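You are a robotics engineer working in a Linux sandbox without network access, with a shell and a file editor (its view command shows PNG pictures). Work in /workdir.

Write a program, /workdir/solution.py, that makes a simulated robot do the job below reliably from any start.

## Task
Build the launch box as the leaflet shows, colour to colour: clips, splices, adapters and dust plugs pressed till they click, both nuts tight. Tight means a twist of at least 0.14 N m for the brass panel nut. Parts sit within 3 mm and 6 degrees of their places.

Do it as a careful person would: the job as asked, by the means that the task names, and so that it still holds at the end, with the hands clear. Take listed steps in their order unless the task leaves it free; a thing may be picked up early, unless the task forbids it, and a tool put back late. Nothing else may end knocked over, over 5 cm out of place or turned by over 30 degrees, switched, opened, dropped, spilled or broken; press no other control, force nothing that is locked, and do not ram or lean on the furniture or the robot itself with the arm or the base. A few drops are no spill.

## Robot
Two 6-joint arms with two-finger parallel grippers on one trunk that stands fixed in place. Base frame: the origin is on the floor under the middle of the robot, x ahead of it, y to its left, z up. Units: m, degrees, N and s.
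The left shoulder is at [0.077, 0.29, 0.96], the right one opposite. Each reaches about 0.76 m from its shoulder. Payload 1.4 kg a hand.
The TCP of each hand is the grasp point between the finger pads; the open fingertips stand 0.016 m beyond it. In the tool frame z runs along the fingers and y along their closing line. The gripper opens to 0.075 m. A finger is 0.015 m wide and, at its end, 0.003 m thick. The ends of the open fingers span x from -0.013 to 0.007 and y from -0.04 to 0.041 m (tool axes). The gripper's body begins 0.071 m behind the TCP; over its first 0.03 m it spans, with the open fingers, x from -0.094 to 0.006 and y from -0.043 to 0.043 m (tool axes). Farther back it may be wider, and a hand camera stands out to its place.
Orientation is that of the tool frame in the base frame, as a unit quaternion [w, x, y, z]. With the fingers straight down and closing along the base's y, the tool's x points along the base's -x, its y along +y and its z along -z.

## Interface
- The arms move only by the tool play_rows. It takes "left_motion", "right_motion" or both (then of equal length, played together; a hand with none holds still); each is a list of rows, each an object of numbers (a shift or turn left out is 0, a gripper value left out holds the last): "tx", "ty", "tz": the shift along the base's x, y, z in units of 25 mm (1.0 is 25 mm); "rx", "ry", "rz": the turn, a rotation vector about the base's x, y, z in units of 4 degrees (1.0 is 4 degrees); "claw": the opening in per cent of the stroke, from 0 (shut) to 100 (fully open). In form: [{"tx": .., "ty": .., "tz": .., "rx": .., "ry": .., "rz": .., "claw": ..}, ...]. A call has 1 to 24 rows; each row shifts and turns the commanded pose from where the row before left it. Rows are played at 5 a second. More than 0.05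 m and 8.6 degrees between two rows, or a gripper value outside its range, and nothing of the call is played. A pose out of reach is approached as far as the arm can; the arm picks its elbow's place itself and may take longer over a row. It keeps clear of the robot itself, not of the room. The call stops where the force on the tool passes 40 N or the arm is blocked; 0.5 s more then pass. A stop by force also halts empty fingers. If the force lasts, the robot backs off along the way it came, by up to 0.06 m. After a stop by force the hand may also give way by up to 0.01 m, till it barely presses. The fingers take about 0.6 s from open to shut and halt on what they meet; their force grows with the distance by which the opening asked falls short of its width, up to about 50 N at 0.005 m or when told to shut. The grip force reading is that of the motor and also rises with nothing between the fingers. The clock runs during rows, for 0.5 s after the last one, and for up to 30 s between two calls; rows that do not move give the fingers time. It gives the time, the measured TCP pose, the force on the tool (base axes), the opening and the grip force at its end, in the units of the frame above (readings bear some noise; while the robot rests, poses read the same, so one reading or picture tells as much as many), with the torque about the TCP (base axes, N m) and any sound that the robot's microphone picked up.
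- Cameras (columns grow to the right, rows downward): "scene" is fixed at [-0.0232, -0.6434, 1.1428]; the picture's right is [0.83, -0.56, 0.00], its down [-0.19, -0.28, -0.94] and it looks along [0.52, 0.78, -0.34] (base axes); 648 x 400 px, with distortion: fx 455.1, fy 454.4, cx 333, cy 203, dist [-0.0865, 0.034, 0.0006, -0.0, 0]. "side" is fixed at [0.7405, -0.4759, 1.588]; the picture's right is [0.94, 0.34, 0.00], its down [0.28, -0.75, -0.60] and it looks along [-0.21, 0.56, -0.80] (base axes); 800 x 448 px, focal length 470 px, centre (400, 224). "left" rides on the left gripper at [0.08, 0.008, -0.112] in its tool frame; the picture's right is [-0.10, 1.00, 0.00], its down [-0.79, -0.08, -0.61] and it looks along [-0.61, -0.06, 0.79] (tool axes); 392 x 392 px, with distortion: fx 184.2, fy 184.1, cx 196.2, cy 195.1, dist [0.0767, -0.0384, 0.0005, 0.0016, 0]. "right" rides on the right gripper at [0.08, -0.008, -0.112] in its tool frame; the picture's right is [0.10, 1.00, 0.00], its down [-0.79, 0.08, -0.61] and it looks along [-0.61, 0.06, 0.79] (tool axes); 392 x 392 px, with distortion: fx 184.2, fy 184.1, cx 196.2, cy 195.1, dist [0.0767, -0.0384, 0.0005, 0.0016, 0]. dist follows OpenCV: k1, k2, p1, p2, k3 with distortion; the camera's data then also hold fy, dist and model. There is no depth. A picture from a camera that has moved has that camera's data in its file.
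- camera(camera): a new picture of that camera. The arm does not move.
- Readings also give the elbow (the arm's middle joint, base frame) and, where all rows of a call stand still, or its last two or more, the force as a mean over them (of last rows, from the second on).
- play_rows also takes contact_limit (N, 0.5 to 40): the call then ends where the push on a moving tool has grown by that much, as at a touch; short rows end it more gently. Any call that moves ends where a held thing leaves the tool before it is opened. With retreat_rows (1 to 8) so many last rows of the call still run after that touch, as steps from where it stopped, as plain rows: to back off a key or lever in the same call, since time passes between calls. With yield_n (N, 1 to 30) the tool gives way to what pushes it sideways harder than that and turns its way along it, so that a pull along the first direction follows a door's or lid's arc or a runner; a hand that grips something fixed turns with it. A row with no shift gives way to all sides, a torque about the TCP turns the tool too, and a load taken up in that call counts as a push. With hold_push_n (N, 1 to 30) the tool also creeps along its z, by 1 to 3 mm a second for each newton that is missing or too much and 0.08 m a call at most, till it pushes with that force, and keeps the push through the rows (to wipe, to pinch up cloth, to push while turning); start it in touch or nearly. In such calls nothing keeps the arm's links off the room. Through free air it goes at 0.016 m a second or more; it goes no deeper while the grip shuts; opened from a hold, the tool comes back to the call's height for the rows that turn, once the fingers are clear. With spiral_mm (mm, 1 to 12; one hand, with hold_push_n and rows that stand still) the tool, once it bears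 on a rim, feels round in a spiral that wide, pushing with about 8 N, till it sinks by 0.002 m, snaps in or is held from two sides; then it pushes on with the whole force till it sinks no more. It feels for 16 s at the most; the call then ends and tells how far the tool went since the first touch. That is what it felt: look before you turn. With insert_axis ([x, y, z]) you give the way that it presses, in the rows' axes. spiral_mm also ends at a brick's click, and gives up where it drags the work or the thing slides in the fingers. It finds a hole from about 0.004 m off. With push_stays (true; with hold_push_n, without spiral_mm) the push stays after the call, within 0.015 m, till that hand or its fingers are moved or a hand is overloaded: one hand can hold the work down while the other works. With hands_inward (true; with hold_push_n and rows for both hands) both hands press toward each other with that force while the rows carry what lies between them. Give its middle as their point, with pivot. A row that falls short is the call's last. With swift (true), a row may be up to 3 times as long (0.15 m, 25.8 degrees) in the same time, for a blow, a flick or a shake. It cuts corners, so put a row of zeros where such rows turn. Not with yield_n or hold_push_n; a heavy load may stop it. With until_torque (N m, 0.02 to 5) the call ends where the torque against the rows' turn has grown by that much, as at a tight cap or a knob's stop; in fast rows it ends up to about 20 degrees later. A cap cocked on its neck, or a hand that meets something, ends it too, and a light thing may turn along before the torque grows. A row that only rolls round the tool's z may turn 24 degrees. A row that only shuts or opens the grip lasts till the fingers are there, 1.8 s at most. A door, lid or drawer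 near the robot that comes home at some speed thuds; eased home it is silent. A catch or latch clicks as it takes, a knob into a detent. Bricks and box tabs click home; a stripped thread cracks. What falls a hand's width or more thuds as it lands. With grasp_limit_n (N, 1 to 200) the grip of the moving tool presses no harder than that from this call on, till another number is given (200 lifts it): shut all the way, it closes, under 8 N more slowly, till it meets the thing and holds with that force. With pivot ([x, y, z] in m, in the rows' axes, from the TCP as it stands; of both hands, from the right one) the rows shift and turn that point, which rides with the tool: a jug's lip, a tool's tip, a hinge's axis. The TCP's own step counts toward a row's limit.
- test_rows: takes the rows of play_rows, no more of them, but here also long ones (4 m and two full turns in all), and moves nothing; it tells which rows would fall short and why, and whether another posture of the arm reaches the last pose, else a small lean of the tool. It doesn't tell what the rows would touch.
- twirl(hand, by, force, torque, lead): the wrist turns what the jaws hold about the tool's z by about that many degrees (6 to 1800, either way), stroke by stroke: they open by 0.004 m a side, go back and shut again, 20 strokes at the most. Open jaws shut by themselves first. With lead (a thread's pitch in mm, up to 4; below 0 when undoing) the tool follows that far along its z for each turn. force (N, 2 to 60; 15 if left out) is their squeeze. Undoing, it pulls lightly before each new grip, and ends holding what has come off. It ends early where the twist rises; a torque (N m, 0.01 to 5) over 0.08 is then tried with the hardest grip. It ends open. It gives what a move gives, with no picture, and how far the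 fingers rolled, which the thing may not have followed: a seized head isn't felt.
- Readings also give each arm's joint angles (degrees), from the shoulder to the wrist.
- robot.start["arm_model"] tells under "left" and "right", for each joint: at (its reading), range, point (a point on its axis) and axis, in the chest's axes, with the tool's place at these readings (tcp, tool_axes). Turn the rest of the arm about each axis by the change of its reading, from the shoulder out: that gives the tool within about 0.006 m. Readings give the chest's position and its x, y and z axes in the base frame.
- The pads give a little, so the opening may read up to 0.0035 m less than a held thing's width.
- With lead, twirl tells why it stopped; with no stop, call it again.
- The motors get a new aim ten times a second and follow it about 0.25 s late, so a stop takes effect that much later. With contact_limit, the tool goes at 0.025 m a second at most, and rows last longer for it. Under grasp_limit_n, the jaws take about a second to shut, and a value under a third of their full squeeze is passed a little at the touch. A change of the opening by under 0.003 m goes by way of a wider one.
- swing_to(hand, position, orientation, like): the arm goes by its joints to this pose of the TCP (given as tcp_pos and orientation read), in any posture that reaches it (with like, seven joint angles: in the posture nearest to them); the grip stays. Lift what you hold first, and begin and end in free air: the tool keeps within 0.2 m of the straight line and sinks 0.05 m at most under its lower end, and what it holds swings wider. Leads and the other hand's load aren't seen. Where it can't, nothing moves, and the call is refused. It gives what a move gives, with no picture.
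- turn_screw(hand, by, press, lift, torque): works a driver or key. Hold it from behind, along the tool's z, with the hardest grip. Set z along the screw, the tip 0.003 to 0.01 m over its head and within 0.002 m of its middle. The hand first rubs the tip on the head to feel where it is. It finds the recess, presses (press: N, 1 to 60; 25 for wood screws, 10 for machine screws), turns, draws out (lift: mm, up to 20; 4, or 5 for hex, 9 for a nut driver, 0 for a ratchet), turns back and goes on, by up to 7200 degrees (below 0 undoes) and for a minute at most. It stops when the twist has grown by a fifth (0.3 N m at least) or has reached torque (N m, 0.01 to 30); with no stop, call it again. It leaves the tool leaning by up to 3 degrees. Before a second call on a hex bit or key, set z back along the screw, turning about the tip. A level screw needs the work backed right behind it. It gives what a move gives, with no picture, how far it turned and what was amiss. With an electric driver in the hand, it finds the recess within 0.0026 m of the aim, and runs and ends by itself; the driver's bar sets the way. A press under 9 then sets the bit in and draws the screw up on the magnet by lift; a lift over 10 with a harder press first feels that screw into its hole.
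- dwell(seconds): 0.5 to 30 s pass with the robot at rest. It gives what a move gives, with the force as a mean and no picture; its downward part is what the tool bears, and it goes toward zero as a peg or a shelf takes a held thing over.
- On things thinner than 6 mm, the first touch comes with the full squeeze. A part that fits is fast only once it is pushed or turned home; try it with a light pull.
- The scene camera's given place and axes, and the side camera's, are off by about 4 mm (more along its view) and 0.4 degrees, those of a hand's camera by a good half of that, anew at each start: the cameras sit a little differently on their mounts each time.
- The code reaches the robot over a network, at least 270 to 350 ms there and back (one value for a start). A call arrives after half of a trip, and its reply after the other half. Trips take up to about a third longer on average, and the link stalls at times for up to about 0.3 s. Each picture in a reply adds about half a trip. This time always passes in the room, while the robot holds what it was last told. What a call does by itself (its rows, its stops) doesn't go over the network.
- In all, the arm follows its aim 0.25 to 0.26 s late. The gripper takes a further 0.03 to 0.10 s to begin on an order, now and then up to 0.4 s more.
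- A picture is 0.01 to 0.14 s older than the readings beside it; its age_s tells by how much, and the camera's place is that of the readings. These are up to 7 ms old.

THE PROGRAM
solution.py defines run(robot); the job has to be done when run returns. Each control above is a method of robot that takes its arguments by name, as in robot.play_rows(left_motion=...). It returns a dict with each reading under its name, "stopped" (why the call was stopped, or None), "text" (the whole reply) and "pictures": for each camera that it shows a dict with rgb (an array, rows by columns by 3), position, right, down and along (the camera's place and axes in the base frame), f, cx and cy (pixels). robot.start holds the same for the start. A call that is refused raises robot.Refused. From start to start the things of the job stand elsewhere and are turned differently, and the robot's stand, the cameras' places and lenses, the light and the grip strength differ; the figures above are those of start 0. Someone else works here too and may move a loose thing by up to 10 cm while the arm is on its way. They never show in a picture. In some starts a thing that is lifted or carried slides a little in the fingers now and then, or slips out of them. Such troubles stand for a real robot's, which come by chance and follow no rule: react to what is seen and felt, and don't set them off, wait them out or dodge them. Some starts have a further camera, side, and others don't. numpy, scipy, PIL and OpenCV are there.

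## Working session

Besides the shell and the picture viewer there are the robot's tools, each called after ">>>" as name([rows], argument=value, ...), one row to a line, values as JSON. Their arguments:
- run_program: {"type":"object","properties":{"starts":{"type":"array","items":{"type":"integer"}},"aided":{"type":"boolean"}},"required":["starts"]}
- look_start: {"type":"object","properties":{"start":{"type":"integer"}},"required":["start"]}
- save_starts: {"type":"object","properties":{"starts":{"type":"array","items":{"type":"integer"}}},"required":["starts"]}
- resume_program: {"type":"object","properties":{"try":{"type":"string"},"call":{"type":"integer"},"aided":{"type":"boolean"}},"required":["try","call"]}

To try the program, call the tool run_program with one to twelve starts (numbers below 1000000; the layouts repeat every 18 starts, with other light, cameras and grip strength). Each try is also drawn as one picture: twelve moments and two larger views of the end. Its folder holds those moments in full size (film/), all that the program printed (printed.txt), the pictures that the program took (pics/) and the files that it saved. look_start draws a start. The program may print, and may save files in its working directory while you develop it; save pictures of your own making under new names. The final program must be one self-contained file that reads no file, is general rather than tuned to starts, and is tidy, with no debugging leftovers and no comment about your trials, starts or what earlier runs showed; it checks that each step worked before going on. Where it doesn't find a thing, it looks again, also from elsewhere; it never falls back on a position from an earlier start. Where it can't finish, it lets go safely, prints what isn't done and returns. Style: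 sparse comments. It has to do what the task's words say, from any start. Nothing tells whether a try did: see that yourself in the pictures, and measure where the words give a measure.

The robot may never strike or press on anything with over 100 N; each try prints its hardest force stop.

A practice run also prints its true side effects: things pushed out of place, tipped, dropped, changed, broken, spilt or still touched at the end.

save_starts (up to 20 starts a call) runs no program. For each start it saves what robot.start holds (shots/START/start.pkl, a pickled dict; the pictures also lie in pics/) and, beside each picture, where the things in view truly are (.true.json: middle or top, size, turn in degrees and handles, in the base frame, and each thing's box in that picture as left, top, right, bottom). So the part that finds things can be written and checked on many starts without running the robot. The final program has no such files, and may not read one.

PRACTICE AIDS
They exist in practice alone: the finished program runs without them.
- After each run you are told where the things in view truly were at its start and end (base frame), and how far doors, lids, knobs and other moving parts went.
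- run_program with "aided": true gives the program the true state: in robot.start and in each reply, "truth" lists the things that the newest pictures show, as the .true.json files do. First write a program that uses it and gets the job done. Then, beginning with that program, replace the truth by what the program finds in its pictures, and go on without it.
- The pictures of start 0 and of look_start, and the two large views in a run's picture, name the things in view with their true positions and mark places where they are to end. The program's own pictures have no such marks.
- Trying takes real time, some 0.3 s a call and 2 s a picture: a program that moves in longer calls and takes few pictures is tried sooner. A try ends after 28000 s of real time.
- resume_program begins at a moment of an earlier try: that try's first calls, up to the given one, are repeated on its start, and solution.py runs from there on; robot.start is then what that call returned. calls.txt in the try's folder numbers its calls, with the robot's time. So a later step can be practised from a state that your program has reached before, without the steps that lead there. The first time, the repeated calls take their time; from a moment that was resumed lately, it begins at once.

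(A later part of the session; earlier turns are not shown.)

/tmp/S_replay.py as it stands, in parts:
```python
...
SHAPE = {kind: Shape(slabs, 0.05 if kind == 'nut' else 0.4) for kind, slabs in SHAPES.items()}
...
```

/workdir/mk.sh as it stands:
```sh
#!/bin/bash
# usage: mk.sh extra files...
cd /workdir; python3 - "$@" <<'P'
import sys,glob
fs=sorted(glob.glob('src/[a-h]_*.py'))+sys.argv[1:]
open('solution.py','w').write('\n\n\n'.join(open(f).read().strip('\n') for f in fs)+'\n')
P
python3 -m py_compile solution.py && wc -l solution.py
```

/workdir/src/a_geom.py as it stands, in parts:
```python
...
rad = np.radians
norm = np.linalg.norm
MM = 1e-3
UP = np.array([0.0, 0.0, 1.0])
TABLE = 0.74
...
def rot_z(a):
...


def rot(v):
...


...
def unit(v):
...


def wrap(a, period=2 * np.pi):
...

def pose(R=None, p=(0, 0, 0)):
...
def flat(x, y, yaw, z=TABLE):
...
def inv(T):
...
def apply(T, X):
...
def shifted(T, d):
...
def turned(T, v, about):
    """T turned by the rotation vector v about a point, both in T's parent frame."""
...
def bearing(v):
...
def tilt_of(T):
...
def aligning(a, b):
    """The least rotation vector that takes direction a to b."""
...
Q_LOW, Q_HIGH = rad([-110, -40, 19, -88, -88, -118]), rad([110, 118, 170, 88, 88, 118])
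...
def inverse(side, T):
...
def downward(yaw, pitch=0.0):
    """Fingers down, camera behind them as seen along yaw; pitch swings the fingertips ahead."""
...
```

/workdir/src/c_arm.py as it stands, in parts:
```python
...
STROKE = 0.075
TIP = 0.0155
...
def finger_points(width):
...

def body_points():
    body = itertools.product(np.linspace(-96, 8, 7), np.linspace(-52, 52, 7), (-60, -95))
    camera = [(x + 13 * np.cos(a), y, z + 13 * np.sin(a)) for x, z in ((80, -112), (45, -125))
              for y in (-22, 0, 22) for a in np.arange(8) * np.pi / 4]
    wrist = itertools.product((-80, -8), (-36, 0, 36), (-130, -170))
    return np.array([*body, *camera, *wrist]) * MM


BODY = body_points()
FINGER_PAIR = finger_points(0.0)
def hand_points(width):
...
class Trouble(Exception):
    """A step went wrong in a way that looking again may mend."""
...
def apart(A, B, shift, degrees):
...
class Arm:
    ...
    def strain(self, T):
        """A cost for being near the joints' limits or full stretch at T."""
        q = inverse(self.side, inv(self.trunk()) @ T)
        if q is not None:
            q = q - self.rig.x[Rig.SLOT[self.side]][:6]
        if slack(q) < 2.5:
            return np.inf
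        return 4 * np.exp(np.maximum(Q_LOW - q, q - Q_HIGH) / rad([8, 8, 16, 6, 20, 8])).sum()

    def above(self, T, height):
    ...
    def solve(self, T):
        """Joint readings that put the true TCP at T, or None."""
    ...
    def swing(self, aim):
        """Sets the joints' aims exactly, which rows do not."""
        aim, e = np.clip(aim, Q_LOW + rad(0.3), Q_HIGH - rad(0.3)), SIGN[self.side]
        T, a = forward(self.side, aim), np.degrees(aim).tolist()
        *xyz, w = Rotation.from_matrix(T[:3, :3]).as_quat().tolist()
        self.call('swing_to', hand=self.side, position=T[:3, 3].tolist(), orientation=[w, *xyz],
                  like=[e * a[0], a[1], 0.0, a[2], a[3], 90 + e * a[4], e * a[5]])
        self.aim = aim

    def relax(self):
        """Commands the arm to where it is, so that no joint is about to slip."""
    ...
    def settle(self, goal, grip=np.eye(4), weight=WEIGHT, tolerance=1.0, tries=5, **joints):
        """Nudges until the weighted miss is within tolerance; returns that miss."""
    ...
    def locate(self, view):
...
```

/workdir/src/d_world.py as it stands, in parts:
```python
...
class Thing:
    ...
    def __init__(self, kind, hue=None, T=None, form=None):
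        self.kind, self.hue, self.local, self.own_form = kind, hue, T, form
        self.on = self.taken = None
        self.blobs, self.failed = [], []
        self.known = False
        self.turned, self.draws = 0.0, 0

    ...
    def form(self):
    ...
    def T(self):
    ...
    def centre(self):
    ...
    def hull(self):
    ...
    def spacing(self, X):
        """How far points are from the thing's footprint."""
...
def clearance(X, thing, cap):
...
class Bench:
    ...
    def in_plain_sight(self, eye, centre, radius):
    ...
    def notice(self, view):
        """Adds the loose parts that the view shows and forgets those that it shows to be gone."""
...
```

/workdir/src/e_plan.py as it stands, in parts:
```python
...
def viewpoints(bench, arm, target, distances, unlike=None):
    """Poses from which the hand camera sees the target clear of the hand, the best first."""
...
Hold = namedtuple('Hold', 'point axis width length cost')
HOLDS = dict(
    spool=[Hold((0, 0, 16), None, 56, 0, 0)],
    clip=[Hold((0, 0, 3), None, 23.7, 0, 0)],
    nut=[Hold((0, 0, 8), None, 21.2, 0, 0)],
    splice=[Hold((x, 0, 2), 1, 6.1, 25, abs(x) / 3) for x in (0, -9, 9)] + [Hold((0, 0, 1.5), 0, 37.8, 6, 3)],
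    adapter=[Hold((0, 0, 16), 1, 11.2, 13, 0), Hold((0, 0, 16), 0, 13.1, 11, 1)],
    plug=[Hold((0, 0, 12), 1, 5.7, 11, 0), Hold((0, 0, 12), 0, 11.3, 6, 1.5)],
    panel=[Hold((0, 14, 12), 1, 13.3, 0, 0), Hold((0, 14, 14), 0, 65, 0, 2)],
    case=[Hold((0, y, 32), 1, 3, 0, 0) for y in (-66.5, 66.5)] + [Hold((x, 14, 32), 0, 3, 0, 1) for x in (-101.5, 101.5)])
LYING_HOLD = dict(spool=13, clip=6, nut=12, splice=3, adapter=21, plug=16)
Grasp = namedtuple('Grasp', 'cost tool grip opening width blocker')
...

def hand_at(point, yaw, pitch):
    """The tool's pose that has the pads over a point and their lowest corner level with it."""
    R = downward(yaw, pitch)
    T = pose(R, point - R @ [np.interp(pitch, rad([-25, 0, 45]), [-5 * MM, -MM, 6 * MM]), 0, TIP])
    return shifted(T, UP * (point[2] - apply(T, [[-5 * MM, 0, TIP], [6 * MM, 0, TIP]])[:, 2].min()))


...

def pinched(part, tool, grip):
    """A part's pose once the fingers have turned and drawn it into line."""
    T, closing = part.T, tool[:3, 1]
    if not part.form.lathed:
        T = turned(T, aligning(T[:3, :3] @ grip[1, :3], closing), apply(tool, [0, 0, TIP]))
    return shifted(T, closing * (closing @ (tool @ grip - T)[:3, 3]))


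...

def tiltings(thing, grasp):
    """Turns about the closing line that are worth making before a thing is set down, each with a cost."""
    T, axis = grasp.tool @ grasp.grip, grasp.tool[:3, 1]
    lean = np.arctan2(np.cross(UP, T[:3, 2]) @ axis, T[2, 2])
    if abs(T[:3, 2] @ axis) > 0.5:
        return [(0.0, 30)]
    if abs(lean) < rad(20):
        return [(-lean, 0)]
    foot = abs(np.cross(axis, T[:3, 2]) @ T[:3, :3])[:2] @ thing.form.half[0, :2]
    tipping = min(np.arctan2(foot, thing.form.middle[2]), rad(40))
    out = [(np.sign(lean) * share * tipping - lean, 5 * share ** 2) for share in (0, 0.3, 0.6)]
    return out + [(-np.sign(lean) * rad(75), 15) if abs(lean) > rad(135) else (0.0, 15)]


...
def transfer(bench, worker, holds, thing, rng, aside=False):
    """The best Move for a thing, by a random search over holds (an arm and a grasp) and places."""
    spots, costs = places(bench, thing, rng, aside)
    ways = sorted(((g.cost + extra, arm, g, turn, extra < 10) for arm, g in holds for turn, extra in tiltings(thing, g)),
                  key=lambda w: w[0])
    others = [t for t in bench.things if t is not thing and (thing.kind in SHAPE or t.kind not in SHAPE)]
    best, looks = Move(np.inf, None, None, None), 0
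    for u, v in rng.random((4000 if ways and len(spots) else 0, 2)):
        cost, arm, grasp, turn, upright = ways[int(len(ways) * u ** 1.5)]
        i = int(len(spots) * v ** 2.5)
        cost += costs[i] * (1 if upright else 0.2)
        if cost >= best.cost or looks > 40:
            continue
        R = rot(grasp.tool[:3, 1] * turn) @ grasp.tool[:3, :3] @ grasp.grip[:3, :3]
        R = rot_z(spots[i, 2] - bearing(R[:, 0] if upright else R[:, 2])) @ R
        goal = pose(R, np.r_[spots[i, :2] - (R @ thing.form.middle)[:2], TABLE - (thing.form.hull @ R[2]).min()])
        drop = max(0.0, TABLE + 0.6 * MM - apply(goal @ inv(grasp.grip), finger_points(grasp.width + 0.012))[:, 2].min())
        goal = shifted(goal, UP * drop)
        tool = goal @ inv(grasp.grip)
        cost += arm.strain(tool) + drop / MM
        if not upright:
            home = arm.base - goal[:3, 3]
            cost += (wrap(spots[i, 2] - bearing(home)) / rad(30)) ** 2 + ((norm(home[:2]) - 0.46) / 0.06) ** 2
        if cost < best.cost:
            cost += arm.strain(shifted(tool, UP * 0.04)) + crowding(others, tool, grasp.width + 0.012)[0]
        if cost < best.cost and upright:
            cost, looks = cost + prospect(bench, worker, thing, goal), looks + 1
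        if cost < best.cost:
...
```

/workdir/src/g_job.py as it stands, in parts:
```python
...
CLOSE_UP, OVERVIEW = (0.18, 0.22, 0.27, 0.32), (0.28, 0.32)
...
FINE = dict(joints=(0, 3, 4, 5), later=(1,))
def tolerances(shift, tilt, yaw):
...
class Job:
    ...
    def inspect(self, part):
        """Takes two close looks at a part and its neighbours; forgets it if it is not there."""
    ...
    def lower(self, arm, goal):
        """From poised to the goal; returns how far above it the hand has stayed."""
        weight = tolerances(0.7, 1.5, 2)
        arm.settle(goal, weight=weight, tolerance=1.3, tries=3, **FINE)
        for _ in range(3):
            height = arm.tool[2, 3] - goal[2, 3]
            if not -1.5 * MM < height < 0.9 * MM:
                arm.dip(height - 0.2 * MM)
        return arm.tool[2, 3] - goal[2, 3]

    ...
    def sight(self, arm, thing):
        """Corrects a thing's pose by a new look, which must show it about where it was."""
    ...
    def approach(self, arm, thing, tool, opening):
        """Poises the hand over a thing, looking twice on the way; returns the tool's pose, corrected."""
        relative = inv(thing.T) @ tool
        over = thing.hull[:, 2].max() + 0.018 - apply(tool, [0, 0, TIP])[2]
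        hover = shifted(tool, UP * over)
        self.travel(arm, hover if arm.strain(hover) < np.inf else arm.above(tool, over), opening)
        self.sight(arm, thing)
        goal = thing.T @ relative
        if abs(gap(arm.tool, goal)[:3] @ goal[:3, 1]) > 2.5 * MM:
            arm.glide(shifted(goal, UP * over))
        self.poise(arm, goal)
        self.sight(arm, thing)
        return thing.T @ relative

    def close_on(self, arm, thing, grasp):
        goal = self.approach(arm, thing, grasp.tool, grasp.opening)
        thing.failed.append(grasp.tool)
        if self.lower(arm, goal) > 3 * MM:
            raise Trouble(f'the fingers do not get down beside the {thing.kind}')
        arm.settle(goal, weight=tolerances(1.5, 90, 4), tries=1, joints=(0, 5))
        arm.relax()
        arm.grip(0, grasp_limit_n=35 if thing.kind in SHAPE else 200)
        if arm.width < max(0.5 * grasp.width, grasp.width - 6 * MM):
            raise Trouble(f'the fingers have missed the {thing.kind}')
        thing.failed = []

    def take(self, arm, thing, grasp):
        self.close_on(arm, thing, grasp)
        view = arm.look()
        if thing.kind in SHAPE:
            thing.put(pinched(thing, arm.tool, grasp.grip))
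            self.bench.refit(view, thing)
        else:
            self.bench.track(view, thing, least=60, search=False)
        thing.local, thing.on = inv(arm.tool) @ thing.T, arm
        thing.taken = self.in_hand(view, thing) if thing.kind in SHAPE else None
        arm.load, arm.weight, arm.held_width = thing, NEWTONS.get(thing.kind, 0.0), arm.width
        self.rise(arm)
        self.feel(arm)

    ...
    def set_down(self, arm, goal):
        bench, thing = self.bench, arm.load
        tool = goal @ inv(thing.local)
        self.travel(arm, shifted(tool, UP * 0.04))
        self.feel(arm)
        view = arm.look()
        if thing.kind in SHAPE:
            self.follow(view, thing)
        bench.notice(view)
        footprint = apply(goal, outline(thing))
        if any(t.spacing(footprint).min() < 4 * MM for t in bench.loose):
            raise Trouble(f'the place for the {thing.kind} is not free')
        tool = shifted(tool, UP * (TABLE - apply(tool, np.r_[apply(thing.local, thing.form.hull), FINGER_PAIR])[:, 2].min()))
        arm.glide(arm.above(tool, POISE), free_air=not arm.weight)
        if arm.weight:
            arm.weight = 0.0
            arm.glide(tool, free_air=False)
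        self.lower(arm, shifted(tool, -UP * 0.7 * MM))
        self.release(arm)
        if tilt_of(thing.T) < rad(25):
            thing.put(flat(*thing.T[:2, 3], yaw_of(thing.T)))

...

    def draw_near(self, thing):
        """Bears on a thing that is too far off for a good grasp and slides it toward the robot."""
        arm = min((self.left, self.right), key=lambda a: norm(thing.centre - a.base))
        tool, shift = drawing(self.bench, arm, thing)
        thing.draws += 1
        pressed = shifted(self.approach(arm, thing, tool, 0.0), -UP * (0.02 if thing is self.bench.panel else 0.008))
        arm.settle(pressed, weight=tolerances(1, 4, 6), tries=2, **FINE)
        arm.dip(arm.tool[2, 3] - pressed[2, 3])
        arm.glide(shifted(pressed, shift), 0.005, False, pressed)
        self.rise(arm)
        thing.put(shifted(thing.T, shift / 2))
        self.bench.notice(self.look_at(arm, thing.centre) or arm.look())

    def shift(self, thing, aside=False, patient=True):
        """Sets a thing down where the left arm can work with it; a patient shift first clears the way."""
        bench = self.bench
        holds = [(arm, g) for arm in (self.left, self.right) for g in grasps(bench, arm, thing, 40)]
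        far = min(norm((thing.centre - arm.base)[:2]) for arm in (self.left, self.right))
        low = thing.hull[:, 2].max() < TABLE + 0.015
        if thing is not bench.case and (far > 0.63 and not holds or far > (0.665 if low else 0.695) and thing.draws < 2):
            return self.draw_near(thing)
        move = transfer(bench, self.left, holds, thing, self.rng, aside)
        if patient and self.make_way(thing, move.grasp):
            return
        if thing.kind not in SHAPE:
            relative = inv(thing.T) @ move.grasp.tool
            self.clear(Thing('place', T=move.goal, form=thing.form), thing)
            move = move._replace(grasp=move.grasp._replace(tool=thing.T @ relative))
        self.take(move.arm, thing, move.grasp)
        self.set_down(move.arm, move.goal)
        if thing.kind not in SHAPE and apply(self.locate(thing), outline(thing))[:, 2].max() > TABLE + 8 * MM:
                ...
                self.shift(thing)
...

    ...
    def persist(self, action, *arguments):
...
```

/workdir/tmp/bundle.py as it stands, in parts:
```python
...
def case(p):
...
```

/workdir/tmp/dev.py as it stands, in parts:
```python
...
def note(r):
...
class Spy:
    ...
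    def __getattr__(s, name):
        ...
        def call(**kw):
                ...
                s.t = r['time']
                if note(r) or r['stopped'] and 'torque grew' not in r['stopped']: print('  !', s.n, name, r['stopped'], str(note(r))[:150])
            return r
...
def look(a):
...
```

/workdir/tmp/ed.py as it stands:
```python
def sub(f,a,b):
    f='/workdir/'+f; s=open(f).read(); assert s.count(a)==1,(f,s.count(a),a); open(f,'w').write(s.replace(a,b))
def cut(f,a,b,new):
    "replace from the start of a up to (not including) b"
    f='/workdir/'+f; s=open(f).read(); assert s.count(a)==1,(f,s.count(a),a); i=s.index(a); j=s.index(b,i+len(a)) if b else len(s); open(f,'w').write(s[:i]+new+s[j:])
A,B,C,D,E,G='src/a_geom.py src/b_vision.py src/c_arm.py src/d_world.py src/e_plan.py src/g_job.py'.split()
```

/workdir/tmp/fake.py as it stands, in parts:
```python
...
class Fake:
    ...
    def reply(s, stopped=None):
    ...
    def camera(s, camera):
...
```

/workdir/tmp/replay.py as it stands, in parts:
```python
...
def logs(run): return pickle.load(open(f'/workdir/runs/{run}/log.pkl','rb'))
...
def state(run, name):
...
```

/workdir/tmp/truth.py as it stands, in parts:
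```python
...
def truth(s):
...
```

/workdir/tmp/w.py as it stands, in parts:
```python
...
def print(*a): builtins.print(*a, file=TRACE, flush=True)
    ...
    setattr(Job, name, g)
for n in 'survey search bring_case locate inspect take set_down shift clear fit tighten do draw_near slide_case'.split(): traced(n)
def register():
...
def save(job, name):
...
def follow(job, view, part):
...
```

```bash
cd /workdir/tmp && cat > t51.py <<'E'
from replay import *
job=state('028_start0','st_104'); b=job.bench
for p in b.parts+b.fixtures: print(p.kind,p.hue,p.centre*1e3, p.form.size if p.kind not in SHAPE else '')
p=min(b.parts,key=lambda p:norm(p.centre[:2]-[.707,.006]))
for arm in (job.left,job.right):
    print(len(list(viewpoints(b,arm,p.centre,CLOSE_UP))), b.in_plain_sight(p.centre+[-.1,-.1,.2],p.centre,.012))
for r in ('028_start0/st_104','028_start9/st_147','028_start11/st_165','028_start14/st_101'):
    j=state(*r.split('/')); print(j.rig.x[24:27]*1e3,j.rig.x[51:54]*1e3,j.rig.x[54:57]*1e3)
E
python3 t51.py
```

```text
clip 1 [383.53 237.76 745.9 ] 
clip 1 [393.67 154.52 745.77] 
spool 3 [393.19 320.21 759.98] 
adapter 4 [474.78 136.35 753.01] 
spool 2 [408.57 471.65 763.8 ] 
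plug 5 [549.17 -63.82 750.44] 
plug 6 [396.65  50.72 749.32] 
splice 7 [447.32  84.04 742.11] 
plug 3 [706.67   6.33 755.66] 
adapter 6 [711.13 -75.16 754.62] 
nut 3 [ 395.14 -131.35  750.19] 
splice 7 [ 403.28 -187.08  740.92] 
nut 3 [472.01 -77.26 749.73] 
plug 3 [ 659.21 -246.85  748.93] 
adapter 5 [ 457.23 -269.97  754.68] 
plug 4 [ 422.17 -323.45  751.96] 
tray None [422.5 -12.5 747.5] [0.07 0.06 0.01]
leaflet None [856.26  55.47 765.  ] [0.14 0.44 0.05]
tray None [ 555.  -185.   747.5] [0.09 0.16 0.01]
0 True
0 True
[-3.51  2.07 -4.17] [ 3.64 -2.28 -4.37] [ -0.04 -19.16  -0.48]
[ 1.29  1.82 -3.3 ] [-1.28 -2.01 -4.27] [ -0.73 -11.24  -0.24]
[ 5.69  1.33 -9.13] [-4.08 -1.46 -1.51] [ -0.39 -20.19  -3.51]
[-7.98 -1.64 -5.79] [ 8.05  1.64 -5.43] [ -1.16 -16.9   -1.48]
```

```bash
cd /workdir/tmp && cat >> t51.py <<'E'
arm=job.right; target=p.centre; ahead=bearing(target-arm.base)
for turn,pitch,gaze,distance in itertools.product(rad([0]),rad(range(20,51,10)),rad([2,16]),CLOSE_UP):
    R=downward(ahead+turn,pitch); sight=R@[-np.sin(gaze),0,np.cos(gaze)]; T=pose(R,target-distance*sight-R@arm.camera[:3,3]); q=inverse(arm.side,T)
    X=apply(T,hand_points(STROKE))
    print(np.degrees([pitch,gaze]),distance,None if q is None else np.degrees(q).round(),T[:3,3], min(clearance(X,t,.03) for t in b.things), b.in_plain_sight(apply(T, arm.camera[:3, 3]), target, 0.012))
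E
python3 t51.py | tail -32
```

```text
[20.  2.] 0.18 None [0.74 0.03 0.84] 0.03 True
[20.  2.] 0.22 None [0.73 0.03 0.88] 0.03 True
[20.  2.] 0.27 None [0.71 0.02 0.93] 0.03 True
[20.  2.] 0.32 None [0.7  0.01 0.97] 0.03 True
[20. 16.] 0.18 None [0.71 0.02 0.82] 0.02956426761599796 False
[20. 16.] 0.22 None [0.69 0.01 0.86] 0.03 False
[20. 16.] 0.27 None [ 0.66 -0.01  0.9 ] 0.03 False
[20. 16.] 0.32 None [ 0.64 -0.02  0.94] 0.03 False
[30.  2.] 0.18 None [0.73 0.03 0.85] 0.03 True
[30.  2.] 0.22 None [0.71 0.02 0.88] 0.03 True
[30.  2.] 0.27 None [0.69 0.01 0.93] 0.03 False
[30.  2.] 0.32 None [ 0.66 -0.01  0.97] 0.03 False
[30. 16.] 0.18 None [0.7  0.01 0.82] 0.022236432789495192 False
[30. 16.] 0.22 None [ 0.67 -0.    0.85] 0.03 False
[30. 16.] 0.27 None [ 0.64 -0.02  0.89] 0.03 False
[30. 16.] 0.32 None [ 0.61 -0.03  0.92] 0.03 False
[40.  2.] 0.18 None [0.71 0.02 0.85] 0.03 False
[40.  2.] 0.22 None [0.69 0.01 0.88] 0.03 False
[40.  2.] 0.27 None [ 0.66 -0.01  0.92] 0.03 False
[40.  2.] 0.32 None [ 0.63 -0.02  0.96] 0.03 False
[40. 16.] 0.18 None [0.69 0.01 0.82] 0.015047198532589996 False
[40. 16.] 0.22 None [ 0.66 -0.01  0.84] 0.03 False
[40. 16.] 0.27 [26. 61. 43. 36.  1.  1.] [ 0.62 -0.03  0.87] 0.03 False
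[40. 16.] 0.32 [26. 47. 64. 30.  1.  1.] [ 0.58 -0.04  0.9 ] 0.03 False
[50.  2.] 0.18 None [0.7  0.01 0.86] 0.03 False
[50.  2.] 0.22 [26. 74. 21. 35.  1.  0.] [ 0.67 -0.    0.88] 0.03 False
[50.  2.] 0.27 [26. 54. 54. 22.  1.  1.] [ 0.64 -0.02  0.91] 0.03 False
[50.  2.] 0.32 [26. 41. 69. 20.  1.  1.] [ 0.6  -0.04  0.94] 0.03 False
[50. 16.] 0.18 [26. 80. 23. 27.  1.  0.] [0.68 0.   0.82] 0.008877442314368078 False
[50. 16.] 0.22 [26. 62. 57. 12.  1.  1.] [ 0.65 -0.01  0.83] 0.03 False
[50. 16.] 0.27 [26. 48. 78.  4.  1.  1.] [ 0.6  -0.03  0.85] 0.03 False
[50. 16.] 0.32 [26. 37. 93.  1.  1.  1.] [ 0.56 -0.05  0.87] 0.03 False
```

```bash
cd /workdir/tmp && python3 - <<'P'
from ed import *
cut(C,'def body_points():','BODY = body_points()','''def body_points():
    body = itertools.product(np.linspace(-96, 8, 7), np.linspace(-46, 46, 7), (-66, -100))
    camera = [(x + 12 * np.cos(a), y, z + 12 * np.sin(a)) for x, z in ((80, -112), (89, -123), (60, -125), (35, -130))
              for y in (-24, -8, 8, 24) for a in np.arange(-1, 4) * np.pi / 6]
    wrist = itertools.product((-80, -8), (-36, 0, 36), (-130, -170))
    return np.array([*body, *camera, *wrist]) * MM


''')
sub(C,'''        self.aim = aim

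    def relax''','''        self.aim = self.q if self.reply['stopped'] else aim

    def relax''')
sub(C,'''        return 4 * np.exp(np.maximum(Q_LOW - q, q - Q_HIGH) / rad([8, 8, 16, 6, 20, 8])).sum()
''','''        beyond = np.maximum(Q_LOW - q, q - Q_HIGH)
        return 4 * np.exp(beyond / rad([8, 8, 16, 6, 20, 8])).sum() + 8 * np.exp(beyond[2] / rad(6))

    def within_reach(self, T):
        """T, drawn in by a few millimetres if the arm does not stretch that far."""
        inward = unit((self.base - T[:3, 3]) * [1, 1, 0])
        for short in np.arange(7) * MM:
            if self.strain(shifted(T, short * inward)) < np.inf:
                return shifted(T, short * inward)
        raise Trouble('a pose is out of reach')
''')
cut(E,'def hand_at(','def pinched(','''def hand_at(point, yaw, pitch, roll=0.0):
    """The tool's pose that has the pads over a point and their lowest corner level with it."""
    R = downward(yaw, pitch) @ rot_z(roll)
    T = pose(R, point - R @ [np.interp(pitch, rad([-25, 0, 45]), [-5 * MM, -MM, 6 * MM]), 0, TIP])
    return shifted(T, UP * (point[2] - apply(T, [[-5 * MM, 0, TIP], [6 * MM, 0, TIP]])[:, 2].min()))


def lowness(tool):
    """A cost for the nearness of the hand's body and camera to the table."""
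    height = (BODY @ tool[2, :3]).min() + tool[2, 3] - TABLE
    return 4 * max(0.0, 1 - height / 0.012) ** 2 if height > MM else np.inf


def crowding(things, tool, opening):
    """A cost for the hand's nearness to things, and the loose part that is in its way."""
    fingers, body = np.split(apply(tool, hand_points(opening)), [len(FINGER_PAIR)])
    cost, blocker = 0.0 if fingers[:, 2].min() > TABLE + 0.5 * MM else np.inf, None
    for thing in things:
        over = np.maximum(thing.spacing(body), body[:, 2] - thing.hull[:, 2].max()).min()
        room = min(clearance(fingers, thing, 8 * MM), over - 2 * MM)
        cost += 6 * (1 - max(room, 0) / (8 * MM)) ** 2
        if room < 0.5 * MM:
            if thing.on or thing.kind not in SHAPE:
                return np.inf, None
            cost, blocker = cost + 20, thing
    return cost, blocker


def attitudes(thing, distance, square):
    """The pitches and rolls of the hand to try, each with how far short of the hold it may stop."""
    if square and thing.kind in SHAPE:
        return [(0.0, 0.0, 0.0)]
    if distance < 0.66:
        pitches = [0, 10, 20, 28, 36, 43, 48, 53] + [-20, -30, -38] * int(tilt_of(thing.T) > rad(20))
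        return itertools.product(rad(pitches), [0.0], [0.0])
    rolls = [0, -18, 18, -35, 35] if thing.kind in SHAPE else [0]
    return itertools.product(rad([40, 45, 49, 52, 54, 56, 58, 60, 62]), rad(rolls), [0.0, 3 * MM, 6 * MM])


def grasps(bench, arm, thing, count, square=False):
    """The cheapest ways to pick a thing up. Square ones close on its faces, a part's with an upright hand."""
    T, small, tilt, options = thing.T, thing.kind in SHAPE, tilt_of(thing.T), []
    for hold in HOLDS[thing.kind][:1 if square and small else None]:
        point, skews = apply(T, np.array(hold.point) * MM), rad([0, -15, 15, -30, 30] if small and not square else [0])
        if tilt > rad(20):
            point = apply(T, np.array([hold.point[0], 0, LYING_HOLD[thing.kind]]) * MM)
            point[2] = max(point[2] - 4 * MM, TABLE + thing.lift + 1.5 * MM)
        out = (point - arm.base) * [1, 1, 0]
        if hold.axis is not None:
            axes = [T[:3, hold.axis]]
        elif np.sin(tilt) > 0.3:
            axes = [unit(np.cross(UP, T[:3, 2]))]
        else:
            axes, skews = [rot_z(bearing(out) + a)[:, 1] for a in rad(range(0, 180, 15))], [0]
        for axis, side, skew in itertools.product(axes, (-1, 1), skews):
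            yaw = bearing(axis) - side * np.pi / 2 + skew
            if norm(out) > 0.66 and abs(wrap(yaw - bearing(out))) > rad(50) or norm(out) > 0.76:
                continue
            for pitch, roll, short in attitudes(thing, norm(out), square):
                tool = hand_at(point - short * unit(out), yaw, pitch, roll)
                turn = aligning(side * axis, tool[:3, 1])
                cost = hold.cost + (norm(turn) / rad(15)) ** 2 + (pitch / rad(35)) ** 2 + arm.strain(tool) + lowness(tool)
                cost += (short / MM / (2 if small else 4)) ** 2 + 5 * sum(apart(tool, F, 8 * MM, 25) < 1 for F in thing.failed)
                if cost < np.inf and norm(turn) < rad(42):
                    span = (hold.width + hold.length * np.sin(norm(turn))) * MM
                    options.append((cost, tool, inv(tool) @ turned(T, turn, point), span, hold.width * MM))
    others = [t for t in bench.things if t is not thing and (t.kind != 'tray' or thing.lift < 3 * MM)]
    found = []
    for cost, tool, grip, span, width in sorted(options, key=lambda o: o[0])[:3 * count]:
        cost += 8 * (small and not bench.in_plain_sight(apply(tool, arm.camera[:3, 3]), thing.centre, 8 * MM))
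        for opening, extra in ((min(span + 0.016, STROKE), 0), (min(span + 0.009, STROKE), 2)):
            near, blocker = crowding(others, tool, opening)
            if near < np.inf and clearance(apply(tool, hand_points(opening)), thing, MM) > 0.5 * MM:
                found.append(Grasp(cost + near + extra, tool, grip, opening, width, blocker))
            if near < 2:
                break
    return sorted(found, key=lambda g: g.cost)[:count]


''')
sub(E,'''    if not part.form.lathed:
        T = turned(T, aligning(T[:3, :3] @ grip[1, :3], closing), apply(tool, [0, 0, TIP]))
''','''    turn = aligning(T[:3, :3] @ grip[1, :3], closing)
    if not part.form.lathed or norm(turn) > rad(10):
        T = turned(T, turn, apply(tool, [0, 0, TIP]))
''')
sub(E,'''    T, axis = grasp.tool @ grasp.grip, grasp.tool[:3, 1]
''','''    T, axis = tool @ grip, tool[:3, 1]
''')
sub(E,'def tiltings(thing, grasp):','''def levelled(tool):
    """The tool turned so that its closing line is level."""
    return turned(tool, aligning(tool[:3, 1], unit(tool[:3, 1] * [1, 1, 0])), tool[:3, 3])


def tiltings(thing, tool, grip):''')
sub(E,'''    ways = sorted(((g.cost + extra, arm, g, turn, extra < 10) for arm, g in holds for turn, extra in tiltings(thing, g)),
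                  key=lambda w: w[0])
''','''    ways = sorted(((g.cost + extra, arm, g, rot(level[:3, 1] * turn) @ (level @ g.grip)[:3, :3], extra < 10)
                   for arm, g in holds for level in [levelled(g.tool)] for turn, extra in tiltings(thing, level, g.grip)),
                  key=lambda w: w[0])
''')
sub(E,'cost, arm, grasp, turn, upright = ways','cost, arm, grasp, R, upright = ways')
sub(E,'''        R = rot(grasp.tool[:3, 1] * turn) @ grasp.tool[:3, :3] @ grasp.grip[:3, :3]
''','')
sub(E,'''        drop = max(0.0, TABLE + 0.6 * MM - apply(goal @ inv(grasp.grip), finger_points(grasp.width + 0.012))[:, 2].min())
''','''        drop = max(0.0, TABLE + 1.1 * MM - apply(goal @ inv(grasp.grip), hand_points(grasp.width + 0.012))[:, 2].min())
''')
sub(E,"cost += arm.strain(tool) + drop / MM","cost += arm.strain(tool) + lowness(tool) + drop / MM")
sub(E,"panel=[Hold((0, 14, 12), 1, 13.3, 0, 0), Hold((0, 14, 14), 0, 65, 0, 2)]","panel=[Hold((0, 14, 12), 1, 13.3, 0, 0), Hold((0, 14, 16), 0, 65, 0, 2)]")
sub(D,"self.turned, self.draws = 0.0, 0","self.turned = 0.0")
cut(G,'    def draw_near(','    def shift(','')
cut(G,"        far = min(norm((thing.centre - arm.base)","        move = transfer(",'')
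sub(G,'''        goal = thing.T @ relative
        if abs(gap''','''        goal = arm.within_reach(thing.T @ relative)
        if abs(gap''')
sub(G,'''        self.sight(arm, thing)
        return thing.T @ relative
''','''        self.sight(arm, thing)
        return arm.within_reach(thing.T @ relative)
''')
sub(G,'''        weight = tolerances(0.7, 1.5, 2)
        arm.settle(goal, weight=weight, tolerance=1.3, tries=3, **FINE)
''','''        if arm.q[2] < rad(80):
            arm.relax()
        arm.settle(goal, weight=tolerances(0.7, 1.5, 2), tolerance=1.3, tries=3, **FINE)
''')
sub(G,'''        if arm.width < max(0.5 * grasp.width, grasp.width - 6 * MM):
''','''        narrowest = min(hold.width for hold in HOLDS[thing.kind]) * MM
        if arm.width < max(0.5 * narrowest, narrowest - 6 * MM):
''')
sub(G,'''        view = arm.look()
        if thing.kind in SHAPE:
            self.follow(view, thing)
        bench.notice(view)
        footprint''','''        bench.notice(arm.look())
        footprint''')
sub(G,"np.r_[apply(thing.local, thing.form.hull), FINGER_PAIR]","np.r_[apply(thing.local, thing.form.hull), FINGER_PAIR, BODY]")
sub('tmp/w.py'," draw_near slide_case"," slide_case")
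sub('tmp/dev.py',"                if note(r) or","                F = max(norm(r['left_force']), norm(r['right_force']))\n                if F > 32: print('  !', s.n, name, 'F', np.array(r['left_force']), np.array(r['right_force']))\n                if note(r) or")
P
grep -n "finger_points\|hand_points" ../src/*.py
cat > t52.py <<'E'
from replay import *
import time
for r in ('028_start0/st_104','028_start9/st_147','028_start11/st_165','028_start14/st_101'):
    job=state(*r.split('/')); b=job.bench; s=int(r.split('/')[0][9:]); b.case.local=flat(.45,.35,1.57)
    L=logs(r.split('/')[0])
    def far(t): return min(norm((t.centre - a.base)[:2]) for a in (job.left, job.right))
    for t in b.loose+[b.panel]:
        if far(t)<.65: continue
        if t is not b.panel:
            x=[x for x in truth(s) if norm(np.array(x['centre'][:2])-t.centre[:2])<.02]
            if x: t.kind=x[0]['name'].split()[-1]
            t.local=flat(*t.centre[:2],rad(x[0]['yaw']) if x else 0); t.known=True
        t0=time.time(); holds=[(a,g) for a in (job.left,job.right) for g in grasps(b,a,t,40)]; t1=time.time()
        try: m=transfer(b,job.left,holds,t,job.rng)
        except Trouble as e: print(r,t.kind,far(t),len(holds),e); continue
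        g=m.grasp; q=np.degrees(m.arm.solve(g.tool)); q2=np.degrees(m.arm.solve(m.goal@inv(g.grip)))
        print(r,t.kind,'%.3f'%far(t),len(holds),m.arm.side,'c%.1f/%.1f p%.0f tilt%.0f w%.0f o%.0f'%(g.cost,m.cost,np.degrees(np.arccos(-g.tool[2,2])),np.degrees(np.arcsin(g.tool[2,1])),g.width*1e3,g.opening*1e3),q.round(),q2.round(),'low %.1f'%((apply(g.tool,BODY)[:,2].min()-TABLE)*1e3),'t %.1f %.1f'%(t1-t0,time.time()-t1))
E
python3 t52.py
```

```text
../src/c_arm.py:17:def finger_points(width):
../src/c_arm.py:42:FINGER_PAIR = finger_points(0.0)
../src/c_arm.py:45:def hand_points(width):
../src/e_plan.py:17:        X = apply(T, hand_points(STROKE))
../src/e_plan.py:51:    X = hand_points(opening)[::3]
../src/e_plan.py:139:    fingers, body = np.split(apply(tool, hand_points(opening)), [len(FINGER_PAIR)])
../src/e_plan.py:196:            if near < np.inf and clearance(apply(tool, hand_points(opening)), thing, MM) > 0.5 * MM:
../src/e_plan.py:328:        drop = max(0.0, TABLE + 1.1 * MM - apply(goal @ inv(grasp.grip), hand_points(grasp.width + 0.012))[:, 2].min())
028_start0/st_104 adapter 0.710 80 right c7.3/8.1 p56 tilt15 w13 o32 [27. 82. 33. 10. 14. 28.] [ 56.  59.  79. -10.  18.  15.] low 10.3 t 0.5 0.1
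028_start0/st_104 adapter 0.689 40 right c4.7/5.5 p52 tilt0 w11 o31 [ 16.  77.  41.  12. -15. -12.] [57. 59. 78. -6. 19. 17.] low 24.0 t 0.4 0.1
028_start9/st_147 plug 0.731 9 left c22.6/24.6 p58 tilt29 w11 o30 [-27.  87.  27.   7.  -4.  35.] [-40.  37. 117.  23. -53. -84.] low 5.7 t 0.2 0.2
028_start9/st_147 plug 0.710 26 right c8.1/8.6 p56 tilt-28 w6 o27 [ 16.  81.  38.   9. -19. -51.] [ 55.  52.  90. -10.   3.  -0.] low 11.2 t 0.2 0.1
028_start9/st_147 panel 0.708 5 left c10.9/13.7 p58 tilt0 w65 o75 [18. 84. 31.  8. 16. 13.] [ 30.  47. 109. -28. -30. -19.] low 7.0 t 0.0 1.9
028_start11/st_165 clip 0.686 30 left c3.2/4.9 p52 tilt0 w24 o40 [-16.  76.  46.   4.  16.  10.] [ 52.  34. 127. -15.  46.  49.] low 11.0 t 0.5 0.5
028_start11/st_165 adapter 0.650 13 left c3.6/5.0 p48 tilt0 w11 o31 [-10.  70.  51.  13.  28.  24.] [-27.  29. 132. -21. -30. -37.] low 34.6 t 0.1 0.4
028_start11/st_165 plug 0.665 40 right c3.3/3.9 p49 tilt0 w6 o22 [20. 76. 42. 17. 21. 17.] [ 48.  62.  70.   1. -13. -13.] low 28.0 t 0.4 0.1
028_start11/st_165 adapter 0.663 80 right c2.8/4.8 p52 tilt0 w11 o27 [18. 70. 56.  3. -7. -8.] [ 46.  67.  62.   1. -10.  -9.] low 24.0 t 0.6 0.1
028_start14/st_101 plug 0.660 13 left c2.5/3.9 p48 tilt0 w6 o22 [-8. 72. 51. 12.  3.  1.] [ 48.  32. 128. -13.  35.  38.] low 30.6 t 0.0 0.3
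028_start14/st_101 splice 0.688 32 left c8.6/10.4 p52 tilt0 w38 o55 [-21.  80.  38.  13.   9.   5.] [ 46.  35. 131. -27.  34.  30.] low 9.5 t 1.0 0.2
028_start14/st_101 adapter 0.670 40 right c2.7/3.6 p49 tilt0 w11 o27 [23. 71. 50. 11. 16. 18.] [ 51.  49.  96. -15. -14.  -9.] low 32.0 t 0.5 0.1
```

```bash
cd /workdir && cat > tmp/plan.py <<'E'
def PLAN(job):
    job.persist(job.survey); job.persist(job.bring_case); b = job.bench
    def far(t): return min(norm((t.centre - a.base)[:2]) for a in (job.left, job.right))
    save(job, 'st_%d' % job.left.robot.n)
    for t in sorted([t for t in b.loose + [b.panel] if far(t) > .662], key=far)[::-1][:3]:
        def go():
            for _ in range(3):
                u = t if t is b.panel or t in b.parts else min([p for p in b.loose if p.hue == t.hue], key=lambda p: norm(p.centre - t.centre))
                if u is b.panel: job.locate(u)
                elif not job.inspect(u): continue
                print('FAR %.3f' % far(u), [(x['name'], x['centre'], x['tilt']) for x in job.left.robot.truth or [] if norm(np.array(x['centre']) - u.centre) < .03])
                if far(u) < .6: return
                job.shift(u)
        try: job.persist(go)
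        except Trouble: pass
MAXT[:] = [5, 600]
E
./mk.sh tmp/dev.py tmp/w.py tmp/plan.py; export OMP_NUM_THREADS=1 OPENBLAS_NUM_THREADS=1; timeout 300 python3 tmp/fake.py 9 | tail -5; cut -c1-150 trace.txt | tail -32
```

```text
2544 solution.py
troubles 5 last 
FAKE 9 sim 342 real 19 pics 73 fitted 0 tight [False, False] hits []
           -> True plug/3(725,4,0.0 y53 t0)
FAR 0.728 []
  231 #135 shift plug/3(725,4,0.0 y53 t0)
  231 #135  take left plug/3(725,4,0.0 y53 t0) G(c16.3 p58 o30)
Trying again: the plug is not where it was.
  242 #143 inspect plug/3(726,4,0.0 y51 t0)
           -> True plug/3(726,4,0.0 y58 t0)
FAR 0.729 []
  246 #147 shift plug/3(726,4,0.0 y58 t0)
  246 #147  take right plug/3(726,4,0.0 y58 t0) G(c17.9 p58 o27)
Trying again: the plug is not where it was.
  270 #158 inspect plug/3(729,2,0.3 y52 t0)
           -> True plug/3(725,4,0.0 y54 t0)
FAR 0.728 []
  288 #165 shift plug/3(725,4,0.0 y54 t0)
  288 #165  take left plug/3(725,4,0.0 y54 t0) G(c17.4 p58 o30)
Trying again: the plug is not where it was.
  299 #173 inspect plug/3(726,4,0.0 y52 t0)
           -> True plug/3(725,4,0.0 y53 t0)
FAR 0.728 []
  303 #177 shift plug/3(725,4,0.0 y53 t0)
  303 #177  take left plug/3(725,4,0.0 y53 t0) G(c16.0 p58 o30)
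Trying again: the plug is not where it was.
  314 #185 inspect plug/3(726,4,-0.0 y51 t0)
           -> True plug/3(725,4,0.0 y57 t0)
FAR 0.728 []
  318 #189 shift plug/3(725,4,0.0 y57 t0)
  318 #189  take right plug/3(725,4,0.0 y57 t0) G(c17.4 p58 o27)
Trying again: the plug is not where it was.
  342 #200 inspect plug/3(728,2,0.3 y51 t0)
ENOUGH
END t 342 calls 200 cpu 20 pics 73
```

```bash
cd /workdir && ls -t /tmp/fake9/trouble* | head -3; cp $(ls -t /tmp/fake9/trouble* | head -1) tmp/a.png; sed -n '/^class View/,/^def fit_edges/p' src/b_vision.py | head -150
```

```text
/tmp/fake9/trouble_197.png
/tmp/fake9/trouble_182.png
/tmp/fake9/trouble_170.png
class View:
    """One picture. T is the camera's pose; hand marks the gripper, hidden all that edge fits skip."""

    def __init__(self, pic):
        self.rgb = np.asarray(pic['rgb'], np.float32)[..., :3]
        self.size = np.array(self.rgb.shape[1::-1])
        self.f = np.array([pic['f'], pic.get('fy') or pic['f']], float)
        self.c = np.array([pic['cx'], pic['cy']], float)
        self.k = np.zeros(5) if pic.get('dist') is None else np.array(pic['dist'], float)
        U, _, Vt = np.linalg.svd(np.column_stack([pic['right'], pic['down'], pic['along']]))
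        self.T = pose(U @ Vt, pic['position'])
        self.hand = self.hidden = np.zeros(self.rgb.shape[:2], bool)
        self.cast = colour_cast(self.rgb)
        self.balanced = self.rgb / self.cast
        self.colours = classify(self.balanced)

    def distort(self, n):
        x, y = n[..., 0], n[..., 1]
        r = np.minimum(x * x + y * y, 2.2)
        k1, k2, p1, p2, k3 = self.k
        g = 1 + r * (k1 + r * (k2 + r * k3))
        return np.stack([x * g + 2 * p1 * x * y + p2 * (r + 2 * x * x),
                         y * g + 2 * p2 * x * y + p1 * (r + 2 * y * y)], -1)

    def project(self, X):
        return self.distort(np.clip(X[..., :2] / np.maximum(X[..., 2:], 1e-3), -4, 4)) * self.f + self.c

    def pixel(self, X):
        return self.project(apply(inv(self.T), X))

    def rays(self, uv):
        d = (np.asarray(uv, float) - self.c) / self.f
        n = d.copy()
        for _ in range(6):
            n += d - self.distort(n)
        return unit(np.concatenate([n, np.ones_like(n[..., :1])], -1))

    def shows(self, uv, margin=3):
        inside = (uv >= margin).all(-1) & (uv <= self.size - 1 - margin).all(-1)
        ij = np.int32(np.clip(uv + 0.5, 0, self.size - 1))
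        return inside & ~self.hidden[ij[..., 1], ij[..., 0]]

    def sample(self, uv):
        uv = uv.astype(np.float32)
        return cv2.remap(self.rgb, uv[..., 0], uv[..., 1], cv2.INTER_CUBIC, borderMode=cv2.BORDER_REPLICATE)

    def covered(self, pieces, grow=0):
        """Mask of the convex hulls of sets of points."""
        mask, camera = np.zeros(self.hidden.shape, np.uint8), inv(self.T)
        for X in pieces:
            X = apply(camera, X)
            X = X[X[:, 2] > 0.01]
            if len(X) > 2:
                cv2.fillConvexPoly(mask, cv2.convexHull(np.int32(self.project(X) * 8)), 1, shift=3)
        return grown(mask, grow)

    def blobs(self, hue, skip=False):
        """Patches of one colour class, largest first."""
        own = (self.colours == hue) & ~(self.hand | skip)
        count, labels = cv2.connectedComponents(np.uint8(grown(own, 1)))
        rows, columns = np.nonzero(own)
        label, beside_hand, out = labels[rows, columns], grown(self.hand, 1), []
        for k in np.flatnonzero(np.bincount(label, minlength=count) >= 10):
            uv = np.c_[columns, rows][label == k]
            ray, at = self.rays(uv.mean(0)), tuple(uv.T[::-1])
            whole = (uv > 0).all() and (uv < self.size - 1).all() and not beside_hand[at].any()
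            out.append(Blob(hue, uv, self.T[:3, 3], self.T[:3, :3] @ ray, len(uv) * ray[2] ** 3 / self.f.prod(),
                            np.percentile(hue_saturation(self.balanced[at])[1], 80), whole))
        return sorted(out, key=lambda b: -b.angle)


def visible_edges(view, model, M):
    """Edge points of a model at M (in the camera's frame), with image normals and colour steps."""
    eye = inv(M)[:3, 3]
    P, T = model.edges(eye)
    X = apply(M, P)
    keep = (X[:, 2] > 0.03) & view.shows(view.project(X))
    P, T = P[keep], T[keep]
    keep = model.cast(eye, unit(P - eye))[0] > norm(P - eye, axis=1) - 0.4 * MM
    P, T = P[keep], T[keep]
    uv = view.project(apply(M, P))
    N = unit(view.project(apply(M, P + T * 1e-4)) - uv)[:, ::-1] * [-1, 1]
    beside = uv + N * np.array([-1.4, -0.3, 0.3, 1.4])[:, None, None]
    rgb = model.rgb[model.cast(eye, view.rays(beside.reshape(-1, 2)) @ M[:3, :3])[1]].reshape(4, -1, 3)
    keep = (rgb[1] != rgb[2]).any(1) & (rgb[0] == rgb[1]).all(1) & (rgb[2] == rgb[3]).all(1)
    return P[keep], N[keep], unit(rgb[2] - rgb[1])[keep]


def match_edges(view, uv, N, step, reach):
    """The nearest strong colour step along each normal, and a weight for it."""
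    s = np.arange(-reach - 0.75, reach + 0.76, 0.25)
    line = uv[:, None] + N[:, None] * s[:, None]
    side = N[:, None, ::-1] * [0.7, -0.7]
    g = np.einsum('nsc,nc->ns', sum(view.sample(line + e * side) for e in (-1, 0, 1)) / 3, step)
    g, s = g[:, 4:] - g[:, :-4], s[3:-3]
    peak = (g[:, 1:-1] >= g[:, :-2]) & (g[:, 1:-1] > g[:, 2:])
    j = (g[:, 1:-1] * peak * np.exp(-0.5 * (s / reach) ** 2)).argmax(1)
    i = np.arange(len(uv))
    a, b, c = g[i, j], g[i, j + 1], g[i, j + 2]
    good = peak[i, j] & (b > 7)
    offset = np.where(good, s[j] + 0.125 * (a - c) / np.minimum(a - 2 * b + c, -1e-6), 0)
    return uv + N * offset[:, None], good * np.clip(b / 30, 0, 1)


def fit_edges(view, model, M, reaches, spread, least):
```

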